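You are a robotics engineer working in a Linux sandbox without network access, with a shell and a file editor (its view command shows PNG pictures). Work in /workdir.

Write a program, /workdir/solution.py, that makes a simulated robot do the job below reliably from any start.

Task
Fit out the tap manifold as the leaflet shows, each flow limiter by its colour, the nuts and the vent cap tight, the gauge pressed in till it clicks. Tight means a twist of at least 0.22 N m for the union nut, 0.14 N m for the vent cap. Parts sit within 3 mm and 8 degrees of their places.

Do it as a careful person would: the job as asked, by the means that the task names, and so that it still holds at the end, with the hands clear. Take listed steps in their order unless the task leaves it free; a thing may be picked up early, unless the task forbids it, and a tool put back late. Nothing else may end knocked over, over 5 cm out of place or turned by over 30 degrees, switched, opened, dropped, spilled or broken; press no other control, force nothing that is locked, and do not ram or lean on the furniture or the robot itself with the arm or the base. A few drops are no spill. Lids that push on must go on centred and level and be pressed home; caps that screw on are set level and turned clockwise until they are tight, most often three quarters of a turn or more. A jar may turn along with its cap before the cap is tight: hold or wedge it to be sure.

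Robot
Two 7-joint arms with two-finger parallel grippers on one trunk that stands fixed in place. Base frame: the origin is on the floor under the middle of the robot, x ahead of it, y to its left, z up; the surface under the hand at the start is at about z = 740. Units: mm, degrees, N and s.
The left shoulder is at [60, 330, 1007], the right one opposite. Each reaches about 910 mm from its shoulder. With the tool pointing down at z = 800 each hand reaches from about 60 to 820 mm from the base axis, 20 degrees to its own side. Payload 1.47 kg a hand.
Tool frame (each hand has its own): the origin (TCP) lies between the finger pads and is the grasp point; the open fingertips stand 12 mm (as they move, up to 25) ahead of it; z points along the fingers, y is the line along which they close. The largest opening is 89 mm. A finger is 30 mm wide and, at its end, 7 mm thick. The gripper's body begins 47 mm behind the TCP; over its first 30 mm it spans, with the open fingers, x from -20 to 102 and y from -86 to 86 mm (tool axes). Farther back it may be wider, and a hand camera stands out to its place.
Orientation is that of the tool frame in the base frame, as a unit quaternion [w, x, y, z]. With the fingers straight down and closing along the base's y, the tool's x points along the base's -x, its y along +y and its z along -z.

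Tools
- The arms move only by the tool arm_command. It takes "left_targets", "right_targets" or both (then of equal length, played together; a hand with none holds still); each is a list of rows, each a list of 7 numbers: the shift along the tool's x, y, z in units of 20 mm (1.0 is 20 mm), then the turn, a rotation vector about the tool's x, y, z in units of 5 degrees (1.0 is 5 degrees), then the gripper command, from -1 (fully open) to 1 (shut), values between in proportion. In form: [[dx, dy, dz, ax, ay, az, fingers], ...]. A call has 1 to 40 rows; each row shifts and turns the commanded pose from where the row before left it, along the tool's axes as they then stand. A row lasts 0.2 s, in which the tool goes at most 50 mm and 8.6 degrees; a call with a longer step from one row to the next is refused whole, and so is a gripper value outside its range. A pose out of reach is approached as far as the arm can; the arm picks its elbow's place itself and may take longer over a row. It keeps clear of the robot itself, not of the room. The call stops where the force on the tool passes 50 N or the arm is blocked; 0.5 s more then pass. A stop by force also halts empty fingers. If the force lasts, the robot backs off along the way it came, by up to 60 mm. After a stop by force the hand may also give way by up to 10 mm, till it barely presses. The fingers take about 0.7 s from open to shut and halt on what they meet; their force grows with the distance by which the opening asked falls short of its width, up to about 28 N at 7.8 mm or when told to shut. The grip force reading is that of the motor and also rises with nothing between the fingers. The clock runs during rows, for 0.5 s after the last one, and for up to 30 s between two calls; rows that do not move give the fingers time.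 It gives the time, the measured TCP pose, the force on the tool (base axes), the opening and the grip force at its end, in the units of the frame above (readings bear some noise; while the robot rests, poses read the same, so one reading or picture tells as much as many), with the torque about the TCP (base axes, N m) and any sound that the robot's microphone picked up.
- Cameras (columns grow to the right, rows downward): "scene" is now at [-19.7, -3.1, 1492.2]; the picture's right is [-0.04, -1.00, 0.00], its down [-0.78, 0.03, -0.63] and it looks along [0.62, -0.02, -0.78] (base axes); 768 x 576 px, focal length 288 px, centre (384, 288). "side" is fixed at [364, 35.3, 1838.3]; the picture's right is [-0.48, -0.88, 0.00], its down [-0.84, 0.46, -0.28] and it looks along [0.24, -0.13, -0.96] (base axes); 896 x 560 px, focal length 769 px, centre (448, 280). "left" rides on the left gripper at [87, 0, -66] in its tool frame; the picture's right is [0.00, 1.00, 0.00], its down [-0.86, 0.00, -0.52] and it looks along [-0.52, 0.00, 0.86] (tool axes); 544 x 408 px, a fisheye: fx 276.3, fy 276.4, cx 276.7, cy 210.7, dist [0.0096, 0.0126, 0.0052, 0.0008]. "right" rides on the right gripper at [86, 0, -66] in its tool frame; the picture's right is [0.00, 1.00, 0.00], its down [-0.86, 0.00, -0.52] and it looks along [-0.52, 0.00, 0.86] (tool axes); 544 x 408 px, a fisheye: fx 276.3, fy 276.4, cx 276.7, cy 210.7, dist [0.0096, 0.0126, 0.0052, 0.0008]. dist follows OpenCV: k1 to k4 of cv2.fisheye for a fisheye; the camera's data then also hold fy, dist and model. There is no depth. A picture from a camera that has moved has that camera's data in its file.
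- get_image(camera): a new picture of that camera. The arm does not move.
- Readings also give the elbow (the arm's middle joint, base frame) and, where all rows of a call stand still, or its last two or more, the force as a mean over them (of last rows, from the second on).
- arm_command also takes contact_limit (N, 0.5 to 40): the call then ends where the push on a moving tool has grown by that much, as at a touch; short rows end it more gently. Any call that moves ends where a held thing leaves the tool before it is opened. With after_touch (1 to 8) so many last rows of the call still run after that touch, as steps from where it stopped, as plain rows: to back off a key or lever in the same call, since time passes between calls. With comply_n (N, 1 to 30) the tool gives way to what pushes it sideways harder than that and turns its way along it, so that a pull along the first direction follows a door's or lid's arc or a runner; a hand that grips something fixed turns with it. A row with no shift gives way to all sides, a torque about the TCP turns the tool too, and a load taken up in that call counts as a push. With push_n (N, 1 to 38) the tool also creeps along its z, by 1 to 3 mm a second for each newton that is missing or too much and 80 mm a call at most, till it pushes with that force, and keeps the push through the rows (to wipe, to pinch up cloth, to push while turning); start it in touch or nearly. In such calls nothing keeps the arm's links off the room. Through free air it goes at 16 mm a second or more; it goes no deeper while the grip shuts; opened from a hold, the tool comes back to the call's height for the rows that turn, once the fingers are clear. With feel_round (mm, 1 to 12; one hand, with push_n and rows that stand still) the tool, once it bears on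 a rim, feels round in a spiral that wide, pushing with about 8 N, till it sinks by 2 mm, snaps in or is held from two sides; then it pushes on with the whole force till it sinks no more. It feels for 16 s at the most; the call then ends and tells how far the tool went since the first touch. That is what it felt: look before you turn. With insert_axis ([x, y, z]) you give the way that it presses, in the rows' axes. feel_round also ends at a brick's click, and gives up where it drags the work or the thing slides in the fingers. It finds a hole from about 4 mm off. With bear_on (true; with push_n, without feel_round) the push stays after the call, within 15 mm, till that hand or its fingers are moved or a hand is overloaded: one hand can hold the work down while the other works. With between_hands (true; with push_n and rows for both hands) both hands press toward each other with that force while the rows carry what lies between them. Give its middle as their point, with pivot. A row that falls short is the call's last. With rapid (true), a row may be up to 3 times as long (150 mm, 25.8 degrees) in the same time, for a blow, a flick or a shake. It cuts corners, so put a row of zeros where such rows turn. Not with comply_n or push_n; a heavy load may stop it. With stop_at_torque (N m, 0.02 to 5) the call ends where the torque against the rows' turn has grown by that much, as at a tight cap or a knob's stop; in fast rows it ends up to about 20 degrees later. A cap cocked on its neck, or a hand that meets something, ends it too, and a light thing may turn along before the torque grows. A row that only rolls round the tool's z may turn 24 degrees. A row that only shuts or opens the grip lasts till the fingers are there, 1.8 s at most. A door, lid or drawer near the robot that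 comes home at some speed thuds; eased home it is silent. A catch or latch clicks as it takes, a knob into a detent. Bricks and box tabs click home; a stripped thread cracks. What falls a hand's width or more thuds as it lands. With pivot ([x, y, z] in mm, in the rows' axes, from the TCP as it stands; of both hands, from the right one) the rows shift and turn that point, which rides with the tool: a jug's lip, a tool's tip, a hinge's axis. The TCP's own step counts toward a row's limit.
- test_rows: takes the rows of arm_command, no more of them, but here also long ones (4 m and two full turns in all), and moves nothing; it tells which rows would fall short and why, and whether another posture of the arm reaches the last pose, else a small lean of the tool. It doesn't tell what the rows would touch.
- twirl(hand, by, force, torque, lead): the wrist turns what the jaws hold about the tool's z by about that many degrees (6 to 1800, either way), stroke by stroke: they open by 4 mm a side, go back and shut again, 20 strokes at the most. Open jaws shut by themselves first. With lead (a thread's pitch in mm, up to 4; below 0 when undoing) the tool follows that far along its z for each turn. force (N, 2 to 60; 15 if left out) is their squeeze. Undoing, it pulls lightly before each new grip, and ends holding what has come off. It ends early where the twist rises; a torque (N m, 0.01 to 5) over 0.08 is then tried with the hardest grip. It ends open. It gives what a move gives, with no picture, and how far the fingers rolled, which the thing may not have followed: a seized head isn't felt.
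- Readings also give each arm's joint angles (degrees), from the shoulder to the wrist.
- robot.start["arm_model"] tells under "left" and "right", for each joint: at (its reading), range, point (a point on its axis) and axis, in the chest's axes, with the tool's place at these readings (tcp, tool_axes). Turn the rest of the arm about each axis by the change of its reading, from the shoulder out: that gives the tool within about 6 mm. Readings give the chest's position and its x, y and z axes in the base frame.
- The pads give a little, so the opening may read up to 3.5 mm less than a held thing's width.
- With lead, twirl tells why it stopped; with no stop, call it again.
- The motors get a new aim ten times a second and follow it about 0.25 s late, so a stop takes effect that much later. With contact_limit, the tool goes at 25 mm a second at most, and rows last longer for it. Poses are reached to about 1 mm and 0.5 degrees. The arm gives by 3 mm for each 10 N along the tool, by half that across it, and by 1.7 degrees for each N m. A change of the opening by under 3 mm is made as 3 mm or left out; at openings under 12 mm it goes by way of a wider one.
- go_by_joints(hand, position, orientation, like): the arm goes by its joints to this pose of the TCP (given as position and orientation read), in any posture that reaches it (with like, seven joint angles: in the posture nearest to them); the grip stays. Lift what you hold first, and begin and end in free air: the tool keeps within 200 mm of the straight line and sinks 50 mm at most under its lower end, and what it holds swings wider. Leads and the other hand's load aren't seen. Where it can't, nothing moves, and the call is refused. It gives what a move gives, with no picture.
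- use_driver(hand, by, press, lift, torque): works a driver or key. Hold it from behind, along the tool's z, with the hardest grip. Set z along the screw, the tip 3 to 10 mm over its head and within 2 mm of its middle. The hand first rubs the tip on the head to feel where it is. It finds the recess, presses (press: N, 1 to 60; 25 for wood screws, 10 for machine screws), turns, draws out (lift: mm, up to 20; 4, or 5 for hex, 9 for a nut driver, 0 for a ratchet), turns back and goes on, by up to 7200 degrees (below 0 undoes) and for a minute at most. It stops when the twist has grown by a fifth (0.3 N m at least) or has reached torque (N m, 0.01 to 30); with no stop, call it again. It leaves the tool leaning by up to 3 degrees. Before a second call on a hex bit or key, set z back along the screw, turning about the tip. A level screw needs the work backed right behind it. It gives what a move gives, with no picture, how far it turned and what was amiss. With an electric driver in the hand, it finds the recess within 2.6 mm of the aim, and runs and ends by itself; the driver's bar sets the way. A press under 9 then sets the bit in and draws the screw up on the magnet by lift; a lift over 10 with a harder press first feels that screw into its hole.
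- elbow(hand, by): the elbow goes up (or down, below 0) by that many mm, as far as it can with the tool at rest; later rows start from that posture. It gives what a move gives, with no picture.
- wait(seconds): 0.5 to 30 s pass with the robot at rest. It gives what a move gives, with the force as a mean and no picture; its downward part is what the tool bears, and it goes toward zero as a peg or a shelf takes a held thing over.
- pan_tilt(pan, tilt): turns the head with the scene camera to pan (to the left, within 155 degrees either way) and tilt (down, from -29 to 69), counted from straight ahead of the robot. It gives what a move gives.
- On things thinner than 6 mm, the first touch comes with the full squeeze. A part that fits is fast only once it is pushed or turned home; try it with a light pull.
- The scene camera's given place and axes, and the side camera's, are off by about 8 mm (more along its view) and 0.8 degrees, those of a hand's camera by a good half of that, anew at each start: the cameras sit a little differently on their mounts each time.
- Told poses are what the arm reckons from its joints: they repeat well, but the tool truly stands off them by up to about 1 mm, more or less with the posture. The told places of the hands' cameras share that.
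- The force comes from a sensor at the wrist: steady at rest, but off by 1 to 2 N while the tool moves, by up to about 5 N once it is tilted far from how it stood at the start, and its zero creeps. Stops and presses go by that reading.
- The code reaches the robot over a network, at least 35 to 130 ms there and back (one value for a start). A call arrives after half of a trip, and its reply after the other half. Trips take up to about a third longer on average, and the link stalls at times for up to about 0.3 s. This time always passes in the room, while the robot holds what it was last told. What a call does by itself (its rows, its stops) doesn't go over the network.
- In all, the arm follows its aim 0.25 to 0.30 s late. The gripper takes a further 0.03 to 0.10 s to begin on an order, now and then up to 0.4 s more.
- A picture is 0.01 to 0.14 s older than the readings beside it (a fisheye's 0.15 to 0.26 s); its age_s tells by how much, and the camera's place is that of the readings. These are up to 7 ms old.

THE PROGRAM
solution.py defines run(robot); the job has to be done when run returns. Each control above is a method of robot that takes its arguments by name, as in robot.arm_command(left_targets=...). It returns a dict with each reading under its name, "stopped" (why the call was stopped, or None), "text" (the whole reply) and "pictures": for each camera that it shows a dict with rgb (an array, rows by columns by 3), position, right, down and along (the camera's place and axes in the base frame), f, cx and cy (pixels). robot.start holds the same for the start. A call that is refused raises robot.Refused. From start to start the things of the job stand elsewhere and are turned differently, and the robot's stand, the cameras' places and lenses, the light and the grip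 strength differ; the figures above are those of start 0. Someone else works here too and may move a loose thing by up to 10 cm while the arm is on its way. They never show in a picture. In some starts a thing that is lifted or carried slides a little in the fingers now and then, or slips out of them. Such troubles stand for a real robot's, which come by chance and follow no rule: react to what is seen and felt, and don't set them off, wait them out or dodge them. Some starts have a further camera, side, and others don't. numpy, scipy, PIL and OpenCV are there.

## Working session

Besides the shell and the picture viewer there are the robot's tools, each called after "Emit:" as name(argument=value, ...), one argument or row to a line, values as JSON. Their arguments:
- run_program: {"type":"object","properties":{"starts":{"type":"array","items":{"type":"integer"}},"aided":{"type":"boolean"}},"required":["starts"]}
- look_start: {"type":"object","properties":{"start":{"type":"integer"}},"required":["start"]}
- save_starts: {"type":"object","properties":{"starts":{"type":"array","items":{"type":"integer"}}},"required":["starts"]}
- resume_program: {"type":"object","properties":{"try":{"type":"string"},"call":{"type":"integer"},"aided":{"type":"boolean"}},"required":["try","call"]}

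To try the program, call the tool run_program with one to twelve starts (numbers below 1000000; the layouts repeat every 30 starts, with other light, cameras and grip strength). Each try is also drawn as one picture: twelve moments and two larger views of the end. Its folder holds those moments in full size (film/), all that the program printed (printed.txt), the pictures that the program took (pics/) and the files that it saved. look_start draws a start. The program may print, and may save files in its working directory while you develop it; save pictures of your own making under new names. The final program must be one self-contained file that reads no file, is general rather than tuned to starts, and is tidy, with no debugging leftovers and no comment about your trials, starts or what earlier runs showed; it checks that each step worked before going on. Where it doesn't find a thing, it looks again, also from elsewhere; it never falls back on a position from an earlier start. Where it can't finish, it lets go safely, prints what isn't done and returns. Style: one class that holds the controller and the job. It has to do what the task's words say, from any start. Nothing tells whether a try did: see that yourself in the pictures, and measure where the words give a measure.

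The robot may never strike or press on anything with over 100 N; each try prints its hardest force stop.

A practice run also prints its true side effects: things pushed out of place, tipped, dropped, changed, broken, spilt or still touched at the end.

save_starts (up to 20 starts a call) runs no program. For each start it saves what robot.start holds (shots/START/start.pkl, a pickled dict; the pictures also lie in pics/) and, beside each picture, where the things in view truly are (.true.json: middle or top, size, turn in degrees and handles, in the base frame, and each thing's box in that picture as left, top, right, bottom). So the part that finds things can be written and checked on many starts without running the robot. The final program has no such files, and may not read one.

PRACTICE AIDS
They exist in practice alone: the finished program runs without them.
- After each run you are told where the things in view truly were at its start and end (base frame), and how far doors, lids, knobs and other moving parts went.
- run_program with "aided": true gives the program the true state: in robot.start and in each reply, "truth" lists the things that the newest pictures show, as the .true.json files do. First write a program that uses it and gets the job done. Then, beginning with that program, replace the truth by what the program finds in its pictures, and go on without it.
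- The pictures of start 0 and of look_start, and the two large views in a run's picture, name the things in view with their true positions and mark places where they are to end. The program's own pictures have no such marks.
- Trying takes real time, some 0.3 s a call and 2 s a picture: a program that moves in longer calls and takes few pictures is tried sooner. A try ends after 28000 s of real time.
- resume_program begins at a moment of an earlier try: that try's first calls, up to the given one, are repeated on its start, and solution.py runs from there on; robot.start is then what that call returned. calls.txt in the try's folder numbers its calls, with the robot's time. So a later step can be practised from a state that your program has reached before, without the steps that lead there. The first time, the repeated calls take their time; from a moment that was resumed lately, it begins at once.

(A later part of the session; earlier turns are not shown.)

```bash
cd /workdir/src; cat e_arms.py f_planning.py g_survey.py
```

```text
    # ---------------------------------------------------------------- the arms

    def pose(self, hand):
        w, x, y, z = self.reading[hand + '_orientation']
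        return np.array(self.reading[hand + '_position'], float), Rotation.from_quat([x, y, z, w]).as_matrix()

    def force(self, hand):
        return np.array(self.reading[hand + '_contact_force'], float)

    def bearing(self, hand, point):
        """The direction from the hand's shoulder to the point."""
        shoulder = np.add(self.robot.start['arm_model'][hand]['point'][0], self.robot.start['chest position'])
        return self.azimuth(point - shoulder)

    def posture(self, hand, position, attitude):
        """Joint angles for this pose with the elbow up and little twist in the arm; None where out of reach."""
        model = self.robot.start['arm_model'][hand]
        position = position - np.array(self.robot.start['chest position'])
        anchors, axes = np.array(model['point']), np.array(model['axis'])
        joints = np.array([-SIDES[hand] * self.bearing(hand, position), 15, 0, 115, 0, 30, 0])
        twists = 5.0 * np.eye(7)[[2, 4]]
        for _ in range(40):
            turn, shift, points, directions = np.eye(3), np.zeros(3), [], []
            for anchor, axis, angle in zip(anchors, axes, np.radians(joints - model['at'])):
                points.append(turn @ anchor + shift)
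                directions.append(turn @ axis)
                step = cv2.Rodrigues(axis * angle)[0]
                turn, shift = turn @ step, shift + turn @ (anchor - step @ anchor)
            tcp = turn @ model['tcp'] + shift
            miss = np.append(position - tcp, 200 * cv2.Rodrigues(attitude @ model['tool_axes'] @ turn.T)[0])
            jacobian = np.vstack([np.cross(directions, tcp - points).T, 200 * np.transpose(directions), twists])
            change = np.degrees(np.linalg.solve(jacobian.T @ jacobian + 4 * np.eye(7),
                                                jacobian.T @ np.append(miss, -twists @ np.radians(joints))))
            joints += change / max(1, abs(change).max() / 20)
            if abs(change).max() < 0.3:
                break
        low, high = np.transpose(model['range'])
        easy = (joints > low + 8).all() and (joints < high - 8).all() and joints[3] > 48
        return joints if easy and np.linalg.norm(miss) < 2 else None

    def note(self, reading):
        self.reading = reading
        self.sounds += ' '.join(line for line in reading['text'].splitlines() if line.startswith('heard'))

    def play(self, hand, steps, **options):
        """Plays steps (shift in mm, turn in degrees, in tool axes); tells whether they ran to their end."""
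        self.parked.discard(hand)
        grip = 1 - 2 * self.opening[hand] / FULL_OPENING
        rows = [[*map(float, np.divide(shift, 20)), *map(float, np.divide(turn, 5)), float(grip)] for shift, turn in steps]
        for first in range(0, len(rows), 40):
            self.note(self.robot.arm_command(**{hand + '_targets': rows[first:first + 40]}, **options))
            lost = self.held is not None and not self.holding()
            if lost or self.reading['stopped']:
                self.aim[hand] = self.pose(hand)
                if lost:
                    raise Setback(f'the {self.held.kind} slipped in the fingers')
                return False
        return True

    def move(self, hand, position, attitude=None, step=None, **options):
        """Goes straight to a pose, more slowly with a part in the hand; tells whether the tool got there."""
        step = step or (45 if self.held is None else 22)
        start, axes = self.aim[hand]
        attitude = axes if attitude is None else attitude
        turn = Rotation.from_matrix(axes.T @ attitude).as_rotvec(degrees=True)
        count = int(np.ceil(max(np.linalg.norm(position - start) / step, np.linalg.norm(turn) / 8, 1)))
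        steps = [((position - start) / count @ axes @ cv2.Rodrigues(np.radians(turn) * row / count)[0], turn / count)
                 for row in range(count)]
        if not self.play(hand, steps, **options):
            return 'left the tool' in self.reading['stopped'] and self.move(hand, position, attitude, step, **options)
        distance, (reached, turned) = np.linalg.norm(position - start), self.pose(hand)
        arrived = np.linalg.norm(reached - position) < 4 + 0.01 * distance + 0.4 * np.linalg.norm(self.force(hand))
        trust = min(1.0, distance / 150 + np.linalg.norm(turn) / 30) if arrived else 1.0
        self.aim[hand] = position + trust * (reached - position), turned if trust > 0.5 else attitude
        return arrived

    def rise(self, hand, by, **options):
        return self.move(hand, self.aim[hand][0] + by * UP, **options)

    def swing(self, hand, centre, angle, rise=0.0, step=7.0, **options):
        """Turns the tool about the vertical through the centre; tells whether it ran to the end."""
        position, attitude = self.aim[hand]
        pivot = np.append(centre[:2], position[2])
        count = int(np.ceil(abs(angle) / step))
        vertical = UP @ attitude
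        if not self.play(hand, [(vertical * rise / count, vertical * angle / count)] * count,
                         pivot=[float(value) for value in (pivot - position) @ attitude], **options):
            return False
        turn = self.about_vertical(angle)
        self.aim[hand] = pivot + turn @ (position - pivot) + rise * UP, turn @ attitude
        return True

    def fingers(self, hand, opening):
        if opening != self.opening[hand]:
            self.opening[hand] = opening
            self.play(hand, [STILL])

    def rest(self):
        self.note(self.robot.wait(seconds=0.5))

    def see(self, hand):
        """A view of the hand's camera, with the tool's pose by the camera's place, which is the steadier reading."""
        self.rest()
        view = self.make_view(hand, self.robot.get_image(camera=hand)['pictures'][hand])
        position, attitude = self.pose(hand)
        self.lens_places[hand].append((view.told[0] - position) @ attitude)
        view.tool = self.aim[hand] = view.told[0] - attitude @ np.mean(self.lens_places[hand], 0), attitude
        return view

    def parking(self, hand):
        position = np.array([400.0, 470.0 * SIDES[hand], TABLE + 260])
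        return position, self.attitude(self.bearing(hand, position), 10)

    def twisted(self, hand, limit):
        """Whether the arm has strayed from its easy posture by more than the limit."""
        easy = self.posture(hand, *self.pose(hand))
        return easy is None or abs(easy - self.reading[hand + '_joint angles']).max() > limit

    def unwind(self, hand):
        """Goes by the joints to the parking place, in the easy posture."""
        position, attitude = self.parking(hand)
        x, y, z, w = map(float, Rotation.from_matrix(attitude).as_quat())
        for _ in range(3):
            try:
                self.note(self.robot.go_by_joints(hand=hand, position=position.tolist(), orientation=[w, x, y, z],
                                                  like=self.posture(hand, position, attitude).tolist()))
                break
            except self.robot.Refused:
                self.rise(hand, 70)
        self.aim[hand] = self.pose(hand)

    def park(self, hand):
        if hand not in self.parked:
            self.travel(hand, *self.parking(hand))
            if self.twisted(hand, 15):
                self.unwind(hand)
            self.parked.add(hand)

    def use(self, hand):
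        """Clears the way for this hand, and brings its arm back to the easy posture if it has strayed."""
        for other in SIDES:
            if other != hand or (self.held is None and self.twisted(hand, 30)):
                self.park(other)

    # ---------------------------------------------------------------- keeping clear

    def skin(self, body, foot, axes=np.eye(3)):
        """Points on the surface of a turned body."""
        rings = [self.circle(radius, int(radius * 1.3) + 4) + height * UP
                 for bottom, top, radius in body for height in np.linspace(bottom, top, int((top - bottom) / 7) + 2)]
        return foot + np.vstack(rings) @ axes.T

    def outside(self, part):
        return self.skin(KINDS[part.kind].body, part.foot, self.frame(part.axis))

    def seat(self, kind, socket):
        """Where the foot of this kind comes to rest at the socket."""
        return self.sockets[socket] + FITS[kind].rest * UP

    def obstacles(self, but=None):
        """Points on all that the hands must not meet; but names a part or a socket to leave out."""
        clouds = [self.scenery]
        if self.leaflet is not None:
            across, up = np.meshgrid(np.linspace(-0.5, 0.5, 43) * LEAFLET_WIDTH, np.linspace(0, LEAFLET_LENGTH, 31))
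            sheet = self.on_leaflet(self.leaflet, across.ravel(), up.ravel())
            clouds += [sheet, sheet * [1, 1, 0] + (TABLE + 4) * UP]
        if self.sockets is not None:
            middle = np.append(self.sockets.mean(0)[:2], TABLE)
            for half_length, half_width, heights in ((208, 46, [PLATE_HEIGHT]), (196, 17, [12, 22, 32, 43])):
                along, across, height = np.meshgrid(np.linspace(-half_length, half_length, 53),
                                                    np.linspace(-half_width, half_width, half_width // 4), heights)
                clouds.append(middle + np.stack([along, across, height], -1).reshape(-1, 3)
                              @ np.vstack([self.manifold_axes(), UP]))
            for socket, top in enumerate(self.sockets):
                if socket != but:
                    clouds.append(self.skin([(-24, 0, 12.5)], top))
                    clouds += [self.skin(KINDS[kind].body, self.seat(kind, socket)) for kind in self.fitted[socket]]
            if self.placed is not None and self.held is None and self.placed.socket != but:
                clouds.append(self.skin(KINDS[self.placed.kind].body, self.seat(self.placed.kind, self.placed.socket) + 4 * UP))
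        clouds += [self.outside(part) for part in self.parts if part is not but]
        return np.vstack(clouds)

    def clearance(self, cloud, position, attitude, opening, laden=False):
        """The least distance from the hand, and from what it holds if laden, to the cloud; 30 at the most."""
        boxes = self.gripper_boxes(opening)
        heights = position[2] - TABLE + (boxes * (UP @ attitude)).min(1).sum(1)
        over_table = min(heights[:4].min() + 7, heights[4:].min() - 6)
        if laden and self.held is not None:
            load = self.outside(self.held)
            boxes = np.vstack([boxes, [[load.min(0), load.max(0)]]])
        near = (cloud - position) @ attitude
        near = near[((near > boxes.min((0, 1)) - 30) & (near < boxes.max((0, 1)) + 30)).all(1)]
        beyond = abs(near[:, None] - boxes.mean(1)) - (boxes[:, 1] - boxes[:, 0]) / 2
        distances = np.linalg.norm(np.maximum(beyond, 0), axis=-1) + np.minimum(beyond.max(-1), 0)
        return distances.min(initial=min(30, over_table))

    def stopover(self, hand, *poses):
        """A pose between two that lets the wrist roll the right way round, with the fingers down; None if not needed."""
        bearings = np.array([self.bearing(hand, position) for position, _ in poses])
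        rolls = ([self.azimuth(attitude[:, 1]) for _, attitude in poses] - bearings + 270) % 360 - 180
        tilts = np.degrees(np.arcsin([attitude[2, 0] for _, attitude in poses]))
        if np.ptp(rolls) > 60 and np.ptp(tilts) > 30 and tilts.max() > 35:
            roll = rolls[tilts.argmax()]
        elif np.ptp(bearings + rolls) > 140:
            roll = rolls.mean()
        else:
            return None
        position = np.clip(np.mean([position for position, _ in poses], 0), (400, -500, TABLE + 130), (600, 500, np.inf))
        return position, self.attitude(self.bearing(hand, position) + roll, 5)

    def travel(self, hand, position, attitude):
        """Goes up, across at the lowest level that is clear, and down to the pose."""
        while stopover := self.stopover(hand, self.aim[hand], (position, attitude)):
            self.travel(hand, *stopover)
        cloud, opening = self.obstacles(), self.reading[hand + '_opening']
        start, axes = self.aim[hand]
        turn = Rotation.from_matrix(axes.T @ attitude).as_rotvec()

        def clear(path):
            for leg, (begin, end) in enumerate(zip(path, path[1:])):
                for share in np.linspace(0, 1, int(max(np.linalg.norm(end - begin) / 20, np.linalg.norm(turn) / 0.15)) + 2):
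                    turned = axes @ cv2.Rodrigues(turn * (1 if leg else share))[0]
                    if self.clearance(cloud, begin + share * (end - begin), turned, opening, laden=True) < 9:
                        return False
            return True

        def go(point, turned, slack):
            if not self.move(hand, point, turned) and (
                    self.reading['stopped'] or np.linalg.norm(self.pose(hand)[0] - point) > slack):
                raise Setback(f'the {hand} hand did not get through')

        detour = (min(start[0], position[0], 600), (start[1] + position[1]) / 2)
        paths = [np.array([(*start[:2], max(start[2], level)), *[(*corner, level) for corner in corners],
                           (*position[:2], max(position[2], level))])
                 for corners in ([], [detour]) for level in np.arange(min(start[2], position[2], TABLE + 200), TABLE + 215, 12)]
        path = next(filter(clear, paths), paths[-1])
        if path[0, 2] > start[2] + 1:
            go(path[0], axes, 15)
        for corner in path[1:]:
            go(corner, attitude, 25)
        if path[-1, 2] > position[2] + 1 or np.linalg.norm(self.aim[hand][0] - position) > 8:
            go(position, attitude, 0)

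    def grasp_pose(self, kind, foot, yaw, tilt):
        """The tool's pose that holds an upright part with its foot there."""
        height, ahead = KINDS[kind].grasp
        ahead = np.clip(2.5 / np.tan(np.radians(max(tilt, 1))), ahead, 13)
        attitude = self.attitude(yaw, tilt)
        corner = attitude @ [-15, 0, self.fingertip(KINDS[kind].width)]
        return foot + height * UP - ahead * self.heading(yaw) - corner, attitude

    def awkwardness(self, hand, cloud, position, attitude, opening):
        """What a pose costs for its twist of the arm and its lack of room; infinite where it cannot be used."""
        room = self.clearance(cloud, position, attitude, opening)
        wrist = position - 250 * attitude[:, 2]
        joints = self.posture(hand, position, attitude) if room > -3 and wrist[0] > TRUNK else None
        if joints is None or self.posture(hand, np.append(position[:2], TABLE + 160), attitude) is None:
            return np.inf
        return ((max(0, 9 - room) / 3) ** 2 + (np.hypot(joints[2], joints[4]) / 45) ** 2
                + (max(0, 65 - joints[3]) / 15) ** 2 + self.unrest * self.random.random())

    def best_yaw(self, hand, kind, foot, tilt, cloud):
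        """The cheapest way to hold the part there at this tilt, as (cost, yaw)."""
        best = (np.inf, None)
        for off in sorted(range(-84, 85, 12), key=abs):
            if (off / 50) ** 2 < best[0]:
                yaw = self.bearing(hand, foot) + off
                pose = self.grasp_pose(kind, foot, yaw, tilt)
                cost = (off / 50) ** 2 + self.awkwardness(hand, cloud, *pose, KINDS[kind].width + 12)
                best = min(best, (cost, yaw), key=lambda choice: choice[0])
        return best

    def plan_carry(self, part, socket=None):
        """The hand, the tilt and the yaws to take an upright part, and to bring it to the socket if one is given."""
        source, target = self.obstacles(but=part), self.obstacles(but=socket)
        best = SimpleNamespace(cost=np.inf)
        for hand, tilt in itertools.product(SIDES, (15, 5, 25, 32, 39, 46)):
            cost, goal_yaw = ((tilt - 15) / 15) ** 2, None
            if cost < best.cost and socket is not None:
                goal = self.sockets[socket] + FITS[part.kind].led * UP
                there, goal_yaw = self.best_yaw(hand, part.kind, goal, tilt, target)
                cost += there
            if cost < best.cost:
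                here, yaw = self.best_yaw(hand, part.kind, part.foot, tilt, source)
                if cost + here < best.cost:
                    best = SimpleNamespace(cost=cost + here, hand=hand, tilt=tilt, yaw=yaw, goal_yaw=goal_yaw)
        return best

    def free_spots(self, cloud):
        """Bare places on the table before the manifold, the roomiest first."""
        spots = self.grid((470, 0, TABLE), 270, 30).reshape(-1, 3)
        spots = spots[abs(spots[:, 0] - 470) < 100]
        cloud = cloud[cloud[:, 0] < 700]
        room = np.array([self.apart(cloud, spot).min(initial=75) for spot in spots])
        return spots[np.argsort(0.02 * self.apart(spots, WORK_SPOT) - room)][:max(8, (room > 40).sum())]

    def plan_landing(self, hand, hold, cloud):
        """The cheapest spot and yaw to set down a part that is held so, as (cost, spot, yaw)."""
        best = (np.inf, None, None)
        for (rank, spot), off in itertools.product(enumerate(self.free_spots(cloud)), (0, 15, -15)):
            cost = rank / 25 + abs(off) / 30
            if cost < best[0]:
                yaw = self.bearing(hand, spot) + off
                attitude = self.attitude(yaw, hold.tilt)
                position = self.resting(hold.kind, spot, attitude @ hold.axis) - attitude @ hold.foot
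                cost += self.awkwardness(hand, cloud, position, attitude, hold.width + 10)
                best = min(best, (cost, spot, yaw), key=lambda choice: choice[0])
        return best

    def camera_pose(self, hand, place, yaw, tilt):
        """The tool's pose that puts its camera at this place."""
        start = self.robot.start
        w, x, y, z = start[hand + '_orientation']
        offset = Rotation.from_quat([x, y, z, w]).inv().apply(
            np.subtract(start['pictures'][hand]['position'], start[hand + '_position']))
        attitude = self.attitude(yaw, tilt)
        return place - attitude @ offset, attitude

    def look_at(self, hand, point, yaw, tilt, height=135):
        """A close view of the point from as nearly above as the hand gets; None if it gets nowhere near."""
        cloud, opening = self.obstacles(), self.reading[hand + '_opening']
        for ahead, extra in itertools.product((0, 25, -25, 50, -50), range(0, 151, 15)):
            back = (height + extra) * np.tan(np.radians(max(0, tilt - 27))) - ahead
            pose = self.camera_pose(hand, point + (height + extra) * UP - back * self.heading(yaw), yaw, tilt)
            if self.clearance(cloud, *pose, opening, laden=True) > 12 and self.posture(hand, *pose) is not None:
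                self.travel(hand, *pose)
                return self.see(hand)
        return None

    # ---------------------------------------------------------------- getting to know the place

    def overview(self):
        """Views of the whole work area from above, from other places each time."""
        shift = (0, -35, 20)[self.surveys % 3]
        self.surveys += 1
        views = []
        for hand, side in SIDES.items():
            self.use(hand)
            self.fingers(hand, 20)
            for lane, y in enumerate((400, 240, 80)):
                for x, tilt in ((290, 0), (420, 10), (570, 20), (725, 30))[::(-1) ** lane]:
                    position = np.array([x - abs(shift) * (x > 300), side * (y + shift), TABLE + 180])
                    self.travel(hand, position, self.attitude(self.bearing(hand, position), tilt))
                    views.append(self.see(hand))
        return views

    def missing(self):
        """The kinds of which a part is neither fitted nor known on the table."""
        known = [part.kind for part in self.parts] + sum(self.fitted, [])
        return [kind for kind, spec in KINDS.items() if known.count(kind) < spec.count]

    def wanted(self, part):
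        """Whether this can be a missing part: neither the manifold nor a known part is in its place."""
        middle = self.middle(part)
        return part.kind in self.missing() and not self.on_manifold(middle, 20) and all(
            self.apart(middle, self.middle(other)) > self.widest(other.kind)[2] + 4 for other in self.parts)

    def forget(self, part):
        self.parts = [other for other in self.parts if other is not part]

    def note_scenery(self, views):
        """Notes what else stands on the table; the first views with all parts known are kept to compare with."""
        self.scenery = self.find_scenery(views, self.parts)
        if not self.first_views and not self.missing():
            self.first_views, self.first_places = views, [self.middle(part) for part in self.parts]

    def search(self):
        """Looks over the table for the parts that are missing, and closely at whatever may be one."""
        views = self.overview()
        self.scenery = self.find_scenery(views, self.parts)
        for kind in self.missing():
            for part in itertools.islice(filter(self.wanted, self.find_strays(views, kind)), 5):
                self.examine(part)
        self.note_scenery(views)

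    def get_bearings(self):
        """Finds the manifold and the leaflet, calibrates both hand cameras on the ports, and finds the parts."""
        views = self.overview()
        self.sockets = self.find_manifold(views)
        self.leaflet = None if self.sockets is None else self.find_leaflet(views)
        if self.leaflet is None:
            raise Setback('the manifold and its leaflet were not found')
        for hand in ('right', 'left'):
            self.use(hand)
            ports = sorted(self.sockets[1:5], key=lambda port: -SIDES[hand] * port[1])
            for port, off, tilt, height in ((0, -40, 15, 135), (1, 0, 32, 135), (0, 40, 15, 135),
                                            (0, 0, 5, 200), (2, 0, 28, 200)):
                view = self.look_at(hand, ports[port], self.bearing(hand, ports[port]) + off, tilt, height)
                views += [view] if view else []
            self.calibrate(hand, views)
        self.sockets = np.mean(list(self.own_sockets.values()), 0)
        leaflet = self.find_leaflet(views)
        self.leaflet = self.leaflet if leaflet is None else leaflet
        for part in self.find_parts(views, KINDS):
            if part.score > 0.4 and self.wanted(part):
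                self.parts.append(part)
        self.note_scenery(views)

    def read_leaflet(self):
        """Notes the limiters' colours for the four taps, from step 3 of the leaflet."""
        panel = self.on_leaflet(self.leaflet, 140, 250)
        orders = set(itertools.permutations([colour for colour, count in COLOURS.items() for _ in range(count)]))
        tints = np.zeros((4, len(COLOURS)))
        for distance, hand in itertools.product((210, 170), sorted(SIDES, key=lambda hand: -SIDES[hand] * panel[1])):
            yaw = self.bearing(hand, panel)
            pose = self.camera_pose(hand, panel + distance * (0.67 * UP - 0.74 * self.heading(yaw)), yaw, 58)
            if self.posture(hand, *pose) is not None and self.clearance(self.obstacles(), *pose, 20) > 25:
                self.use(hand)
                self.travel(hand, *pose)
                tints += self.leaflet_tints(self.see(hand))
                self.park(hand)
            ranked = sorted((sum(tap[list(COLOURS).index(colour)] for tap, colour in zip(tints, order)), order)
                            for order in orders)
            if ranked[-1][0] - ranked[-2][0] > 0.15:
                break
        if not tints.any():
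            raise Setback('the leaflet could not be read')
        self.colours = ranked[-1][1]
```

```bash
cd /workdir/src; cat h_handling.py i_righting.py
```

```text
    # ---------------------------------------------------------------- handling a part

    def match_top(self, view, kind, foot, slack):
        """Fits the circles on an upright part's top; gives the score and the foot."""
        spec = KINDS[kind]
        top = self.height(kind) * UP
        score, centre = self.match_circles(view, foot + top, spec.marks, slack,
                                           self.hue(view, 'red') if kind == 'cap' else None)
        return score, centre - top

    def confirm(self, part, plan):
        """Looks closely at a part and notes where it stands; tells whether it is there."""
        for height in (135, 170):
            view = self.look_at(plan.hand, part.foot + self.height(part.kind) * UP, plan.yaw, min(plan.tilt, 27), height)
            outline = view and self.match_part(view, part.kind, part.foot, slack=12)
            if outline and outline[0] > 0.35:
                score, foot = self.match_top(view, part.kind, outline[1], 3)
                if score > 0.35:
                    part.foot = foot
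                    return True
        return False

    def holding(self):
        held = self.held
        return abs(self.reading[held.hand + '_opening'] - held.width) < 2.5

    def held_foot(self):
        position, attitude = self.pose(self.held.hand)
        return position + attitude @ self.held.foot

    def grip(self, hand, part, position, attitude, width, tilt):
        """Comes down on the part with open fingers and closes them on it; tilt is the one to set it down with."""
        corner = position[2] + self.fingertip(width) * attitude[2, 2] - 15 * abs(attitude[2, 0])
        depth = self.outside(part)[:, 2].max() - corner
        self.travel(hand, position + (depth + 12) * UP, attitude)
        self.forget(part)
        if not self.move(hand, position, step=8, contact_limit=5) and self.pose(hand)[0][2] > position[2] + 4:
            raise Setback(f'the fingers met something at the {part.kind}')
        self.fingers(hand, 0)
        if abs(self.reading[hand + '_opening'] - width) > 2.5:
            if self.reading[hand + '_opening'] < 2:
                self.phantoms.append(self.middle(part))
            raise Setback(f'the {part.kind} was not gripped well')
        position, attitude = self.see(hand).tool
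        foot, axis = (part.foot - position) @ attitude, part.axis @ attitude
        foot[1] = -axis[1] * self.height(part.kind) / 2
        self.held = SimpleNamespace(hand=hand, kind=part.kind, foot=foot, axis=axis, width=width, tilt=tilt)

    def pick(self, part, plan):
        hand, width = plan.hand, KINDS[part.kind].width
        self.use(hand)
        self.fingers(hand, width + 12)
        if not self.confirm(part, plan):
            self.examine(part)
            raise Setback(f'the {part.kind} is not as it was')
        self.grip(hand, part, *self.grasp_pose(part.kind, part.foot, plan.yaw, plan.tilt), width, plan.tilt)

    def release(self):
        """Opens the fingers and lifts them clear of the part."""
        held, self.held = self.held, None
        self.fingers(held.hand, held.width + 10)
        self.rise(held.hand, self.height(held.kind) + 5, step=15)

    def carry_pose(self, foot, yaw):
        attitude = self.attitude(yaw, self.held.tilt)
        return foot - attitude @ self.held.foot, attitude

    def lead(self, foot, step=1.2, limit=3.0):
        """Leads the held part's foot gently to a place; tells whether it got there without bearing on anything."""
        hand = self.held.hand
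        before = self.force(hand)
        arrived = self.move(hand, foot - self.aim[hand][1] @ self.held.foot, step=step, contact_limit=limit)
        return arrived and (self.force(hand) - before)[2] < 2

    def set_down(self):
        """Puts the held part on a free spot of the table, and looks how it has come to rest."""
        held = self.held
        _, spot, yaw = self.plan_landing(held.hand, held, self.obstacles())
        if spot is None:
            held.tilt = min(held.tilt, 45) - 10
            raise Setback(f'there is no room to set the {held.kind} down')
        axis = self.attitude(yaw, held.tilt) @ held.axis
        foot = self.resting(held.kind, spot, axis)
        self.travel(held.hand, *self.carry_pose(foot + 15 * UP, yaw))
        self.lead(foot - 2 * UP, step=1.5)
        self.release()
        self.examine(SimpleNamespace(kind=held.kind, foot=foot, axis=axis))

    def relay(self, part):
        """Moves an upright part to where there is room and both hands reach it."""
        plan = self.plan_carry(part)
        if plan.cost == np.inf:
            return self.make_room(part)
        self.pick(part, plan)
        self.set_down()

    def get_clear(self, setback):
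        """Lifts the hands straight out of the work, after opening the fingers unless they still carry a part."""
        print('Setback:', setback)
        self.rest()
        if self.held is not None:
            self.held.width = self.reading[self.held.hand + '_opening']
            if self.held.width < 4:
                self.held = None
        try:
            for hand in sorted(set(SIDES) - self.parked):
                if self.held is None:
                    self.fingers(hand, min(self.reading[hand + '_opening'] + 14, FULL_OPENING))
                if self.held is None and self.aim[hand][0][2] > TABLE + 190:
                    self.unwind(hand)
                elif not self.rise(hand, 60, step=10, contact_limit=8) and self.held is not None and self.reading['stopped']:
                    self.release()
        except Setback as again:
            self.get_clear(again)

    def aim_at(self, socket, yaw):
        """Looks at the socket past the held part; gives the point to lead the part to, at the socket's top."""
        hand, fit = self.held.hand, FITS[self.held.kind]
        top = self.own_sockets[hand][socket]
        marks, height = fit.guide or (None, 0)
        view = self.look_at(hand, top + height * UP, yaw, self.held.tilt)
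        if view is None:
            raise Setback('the socket cannot be looked at')
        if marks is None:
            return top
        score, centre = self.match_circles(view, top + height * UP, marks, 3.5)
        if score < 0.35:
            raise Setback(f'the place for the {self.held.kind} does not look right')
        return centre - height * UP

    def enter(self, target, yaw):
        """Leads the held part into or onto its place, feeling round where it bears on a rim; gives that place."""
        hand, fit = self.held.hand, FITS[self.held.kind]
        self.travel(hand, *self.carry_pose(target + (fit.entry + 14) * UP, yaw))
        self.move(hand, self.carry_pose(target + (fit.entry + 3) * UP, yaw)[0], step=8, contact_limit=4)
        if not self.lead(target + fit.led * UP) and self.held_foot()[2] > target[2] + fit.led + 1:
            self.play(hand, [STILL] * 2, push_n=5, feel_round=4, insert_axis=(-UP @ self.aim[hand][1]).tolist())
            self.aim[hand] = self.pose(hand)
        foot = self.held_foot()
        if foot[2] > target[2] + fit.led + 2:
            raise Setback(f'the {self.held.kind} did not go in')
        return np.append(foot[:2], target[2])

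    # ---------------------------------------------------------------- righting a toppled part

    def turning_hold(self, kind, axis, width, attitudes):
        """Where a part's foot best lies in the tool frame, with the fingers off the table in all attitudes.

        The axis is given in tool axes. Gives how deeply the pads cover the part, and the foot."""
        bottom, top, radius = self.widest(kind)
        tip = self.fingertip(width)
        x, z = np.meshgrid(np.arange(-25, 25.1, 0.5), np.arange(tip - 25, tip + 5, 0.5))
        middles = np.stack([x, 0 * x, z], -1).reshape(-1, 3)
        feet = middles - axis * (bottom + top) / 2
        line = feet[:, None] + np.linspace(bottom, top, 9)[:, None] * axis
        cover = np.clip(np.minimum(15 - abs(line[..., 0]), tip - line[..., 2]), 0, 6).mean(1)
        cover -= 0.01 * np.linalg.norm(middles - [0, 0, tip - 8], axis=1)
        for attitude in attitudes:
            up = UP @ attitude
            gap = tip * up[2] - 15 * abs(up[0]) - feet @ up + self.foot_height(kind, attitude @ axis)
            cover -= 10 * np.maximum(2 - gap, 0)
        return cover.max(), feet[cover.argmax()]

    def ways_to_turn(self, part, goal):
        """Grasps of the part, each with the tilt of the tool that then brings its axis to the goal's elevation.

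        With no goal the part is only carried, and may be held by its ends."""
        spec = KINDS[part.kind]
        for off, tilt in itertools.product(range(0, 360, 30 if abs(part.axis[2]) > 0.9 else 90), TURNING_TILTS):
            yaw = self.azimuth(part.axis) + off
            lean = np.degrees(np.arctan2(part.axis[2], part.axis @ self.heading(yaw)))
            wanted = tilt if goal is None else tilt + (goal - lean + 180) % 360 - 180
            end = np.clip(wanted, TURNING_TILTS[0], TURNING_TILTS[-1])
            attitude = self.attitude(yaw, tilt)
            axis = part.axis @ attitude
            endwise = goal is None and abs(axis[1]) > 0.9
            if (endwise or abs(axis[1]) < 0.1) and abs(wanted - end) <= (spec.settles if goal == 90 else 15):
                width = self.height(part.kind) if endwise else max(spec.width, 2 * self.widest(part.kind)[2] - 1)
                cover, foot = self.turning_hold(part.kind, axis, width, (attitude, self.attitude(yaw, end)))
                if cover > 1.5:
                    yield SimpleNamespace(kind=part.kind, foot=foot, axis=axis, width=width, tilt=end, attitude=attitude,
                                          position=part.foot - attitude @ foot, cost=6 - cover + ((wanted - end) / 12) ** 2)

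    def plan_turn(self, part):
        """The hand and the grasp that bring a toppled part upright, or else nearer to that, or else to more room."""
        elevation = np.degrees(np.arcsin(part.axis[2]))
        goals = {90: 0, **{goal: 5 for goal in KINDS[part.kind].lies if goal > elevation + 10}, None: 20}
        cloud, options = self.obstacles(but=part), []
        for goal, cost in goals.items():
            for way, hand in itertools.product(self.ways_to_turn(part, goal), SIDES):
                here = self.awkwardness(hand, cloud, way.position, way.attitude, way.width + 10)
                options.append((cost + way.cost + here, hand, way))
        best = (np.inf, None, None)
        for cost, hand, way in sorted(options, key=lambda option: option[0]):
            if cost < best[0]:
                best = min(best, (cost + self.plan_landing(hand, way, cloud)[0], hand, way), key=lambda option: option[0])
        return best[1:]

    def turn_over(self, part):
        """Takes a toppled part, tilts the hand and sets the part down."""
        hand, way = self.plan_turn(part)
        if way is None:
            return self.make_room(part)
        self.use(hand)
        self.fingers(hand, way.width + 10)
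        self.grip(hand, part, way.position, way.attitude, way.width, way.tilt)
        if not self.rise(hand, 10, step=2, contact_limit=10):
            self.release()
            self.phantoms.append(self.middle(part))
            raise Setback(f'what looked like a {part.kind} does not lift')
        self.set_down()

    def ways_to_push(self, part, cloud):
        """The level shifts that take a part clear of what it lies against, each with a cost; the cheapest first."""
        middle, ways = self.middle(part), []
        low = cloud[(cloud[:, 2] > self.outside(part)[:, 2].min() + 2) & (cloud[:, 2] < TABLE + 45)]
        for shift in map(self.heading, range(0, 360, 20)):
            rooms = [self.apart(low, middle + step * shift).min(initial=70) for step in np.linspace(0, PUSH, 7)]
            if min(rooms) > min(rooms[0], self.widest(part.kind)[2] + 5) - 2:
                ways.append((self.apart(middle + PUSH * shift, WORK_SPOT) / 25 - rooms[-1] / 10, shift))
        return sorted(ways, key=lambda way: way[0])

    def plan_push(self, part):
        """The hand, its attitude, and the start and end of a push with the shut fingertips."""
        middle, skin, cloud = self.middle(part), self.outside(part), self.obstacles(but=part)
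        cloud = cloud[self.apart(cloud, middle) < 400]
        best = (np.inf, None, None, None, None)
        for (cost, shift), hand in itertools.product(self.ways_to_push(part, cloud), SIDES):
            for off, lean, roll in itertools.product(range(-90, 91, 30), (15, 30, 45), range(-90, 91, 45)):
                if cost + (abs(off) + abs(roll)) / 90 < best[0] - 2:
                    attitude = self.attitude(self.bearing(hand, middle) + off, lean) @ self.about_vertical(roll)
                    tip = np.append(middle[:2], skin[:, 2].min() + 4 + abs(attitude[2, :2]) @ [15, 7.5])
                    end = tip - self.fingertip(0) * attitude[:, 2] + (PUSH - 20) * shift
                    start = end - PUSH * shift
                    while self.clearance(skin, start, attitude, 0) < 3:
                        start = start - 3 * shift
                    if self.clearance(cloud, (start + end) / 2, attitude, 0) > 0:
                        total = cost + sum(self.awkwardness(hand, cloud, place, attitude, 0) for place in (start, end)) / 2
                        best = min(best, (total, hand, attitude, start, end), key=lambda option: option[0])
        return best[1:]

    def make_room(self, part):
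        """For a part that no grasp gets at: moves an upright neighbour away, or else pushes the part into the open."""
        for other in sorted(self.parts, key=lambda other: self.apart(other.foot, self.middle(part))):
            if (other is not part and other.axis[2] > 0.9 and self.apart(other.foot, self.middle(part)) < 70
                    and self.plan_carry(other).cost < np.inf):
                return self.relay(other)
        hand, attitude, start, end = self.plan_push(part)
        if hand is None:
            raise Setback(f'no hand gets at the {part.kind}')
        self.use(hand)
        self.fingers(hand, 0)
        self.travel(hand, start + 45 * UP, attitude)
        if self.move(hand, start, step=8, contact_limit=5) or self.pose(hand)[0][2] < start[2] + 5:
            self.move(hand, np.append(end[:2], self.aim[hand][0][2]), step=3, contact_limit=6)
            part.foot = part.foot + (self.aim[hand][0] - start) * [1, 1, 0]
        self.rise(hand, 45, step=15)
        self.examine(part)

    def look_from(self, point, azimuth, elevations):
        """A view of the point from that side, at the first elevation that a hand gets to; None if there is none."""
        cloud = self.obstacles()
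        for elevation in elevations:
            direction, options = self.direction(azimuth, elevation), []
            for hand, (off, tilt) in itertools.product(SIDES, LOOKING_ATTITUDES):
                yaw = self.bearing(hand, point) + off
                back, aside, _ = np.degrees(np.arcsin(direction @ self.attitude(yaw, tilt)))
                if not (-5 < back < 50 and abs(aside) < (33 if back < 30 else 11)):
                    continue
                for distance in range(140, 241, 20):
                    position, attitude = self.camera_pose(hand, point + distance * direction, yaw, tilt)
                    if position[2] > TABLE + 55 and self.clearance(cloud, position, attitude, FULL_OPENING) > 12:
                        cost = (self.awkwardness(hand, cloud, position, attitude, FULL_OPENING) + distance / 30
                                + 2 * (hand in self.parked) + abs(off) / 120 + np.hypot(back - 25, aside) / 20)
                        options.append((cost, hand, position, attitude))
                        break
            cost, hand, *pose = min(options, key=lambda option: option[0], default=(np.inf, None))
            if cost < np.inf:
                self.use(hand)
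                self.fingers(hand, FULL_OPENING)
                self.travel(hand, *pose)
                return self.see(hand)
        return None

    def examine(self, part):
        """Looks at a part from above and from three sides, and notes how it rests; forgets it if it is not there."""
        kind, place = part.kind, self.middle(part)
        self.forget(part)
        above = self.look_from(place, 180, (89, 78, 66))
        fits = [(*self.match_resting(above, kind, place, axis, 15), axis) for axis in self.resting_axes(kind, 10) if above]
        score, part.foot, part.axis = max(fits, key=lambda fit: fit[0], default=(0, part.foot, part.axis))
        if score < 0.4 or not self.wanted(part):
            return
        views = [self.look_from(self.middle(part), self.azimuth(part.axis) + off, (45, 56)) for off in (0, 90, 180)]
        views = list(filter(None, views))

        def merit(fit):
            score, foot, axis = fit
            middle = foot + axis * self.height(kind) / 2
            outlines = sum(self.match_resting(view, kind, middle, axis, 3)[0] for view in views)
            return score + outlines / 6 + 0.7 * self.match_ends([above, *views], kind, foot, axis)

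        _, part.foot, part.axis = max((fit for fit in fits if fit[0] > score - 0.25), key=merit)
        self.parts.append(part)
```

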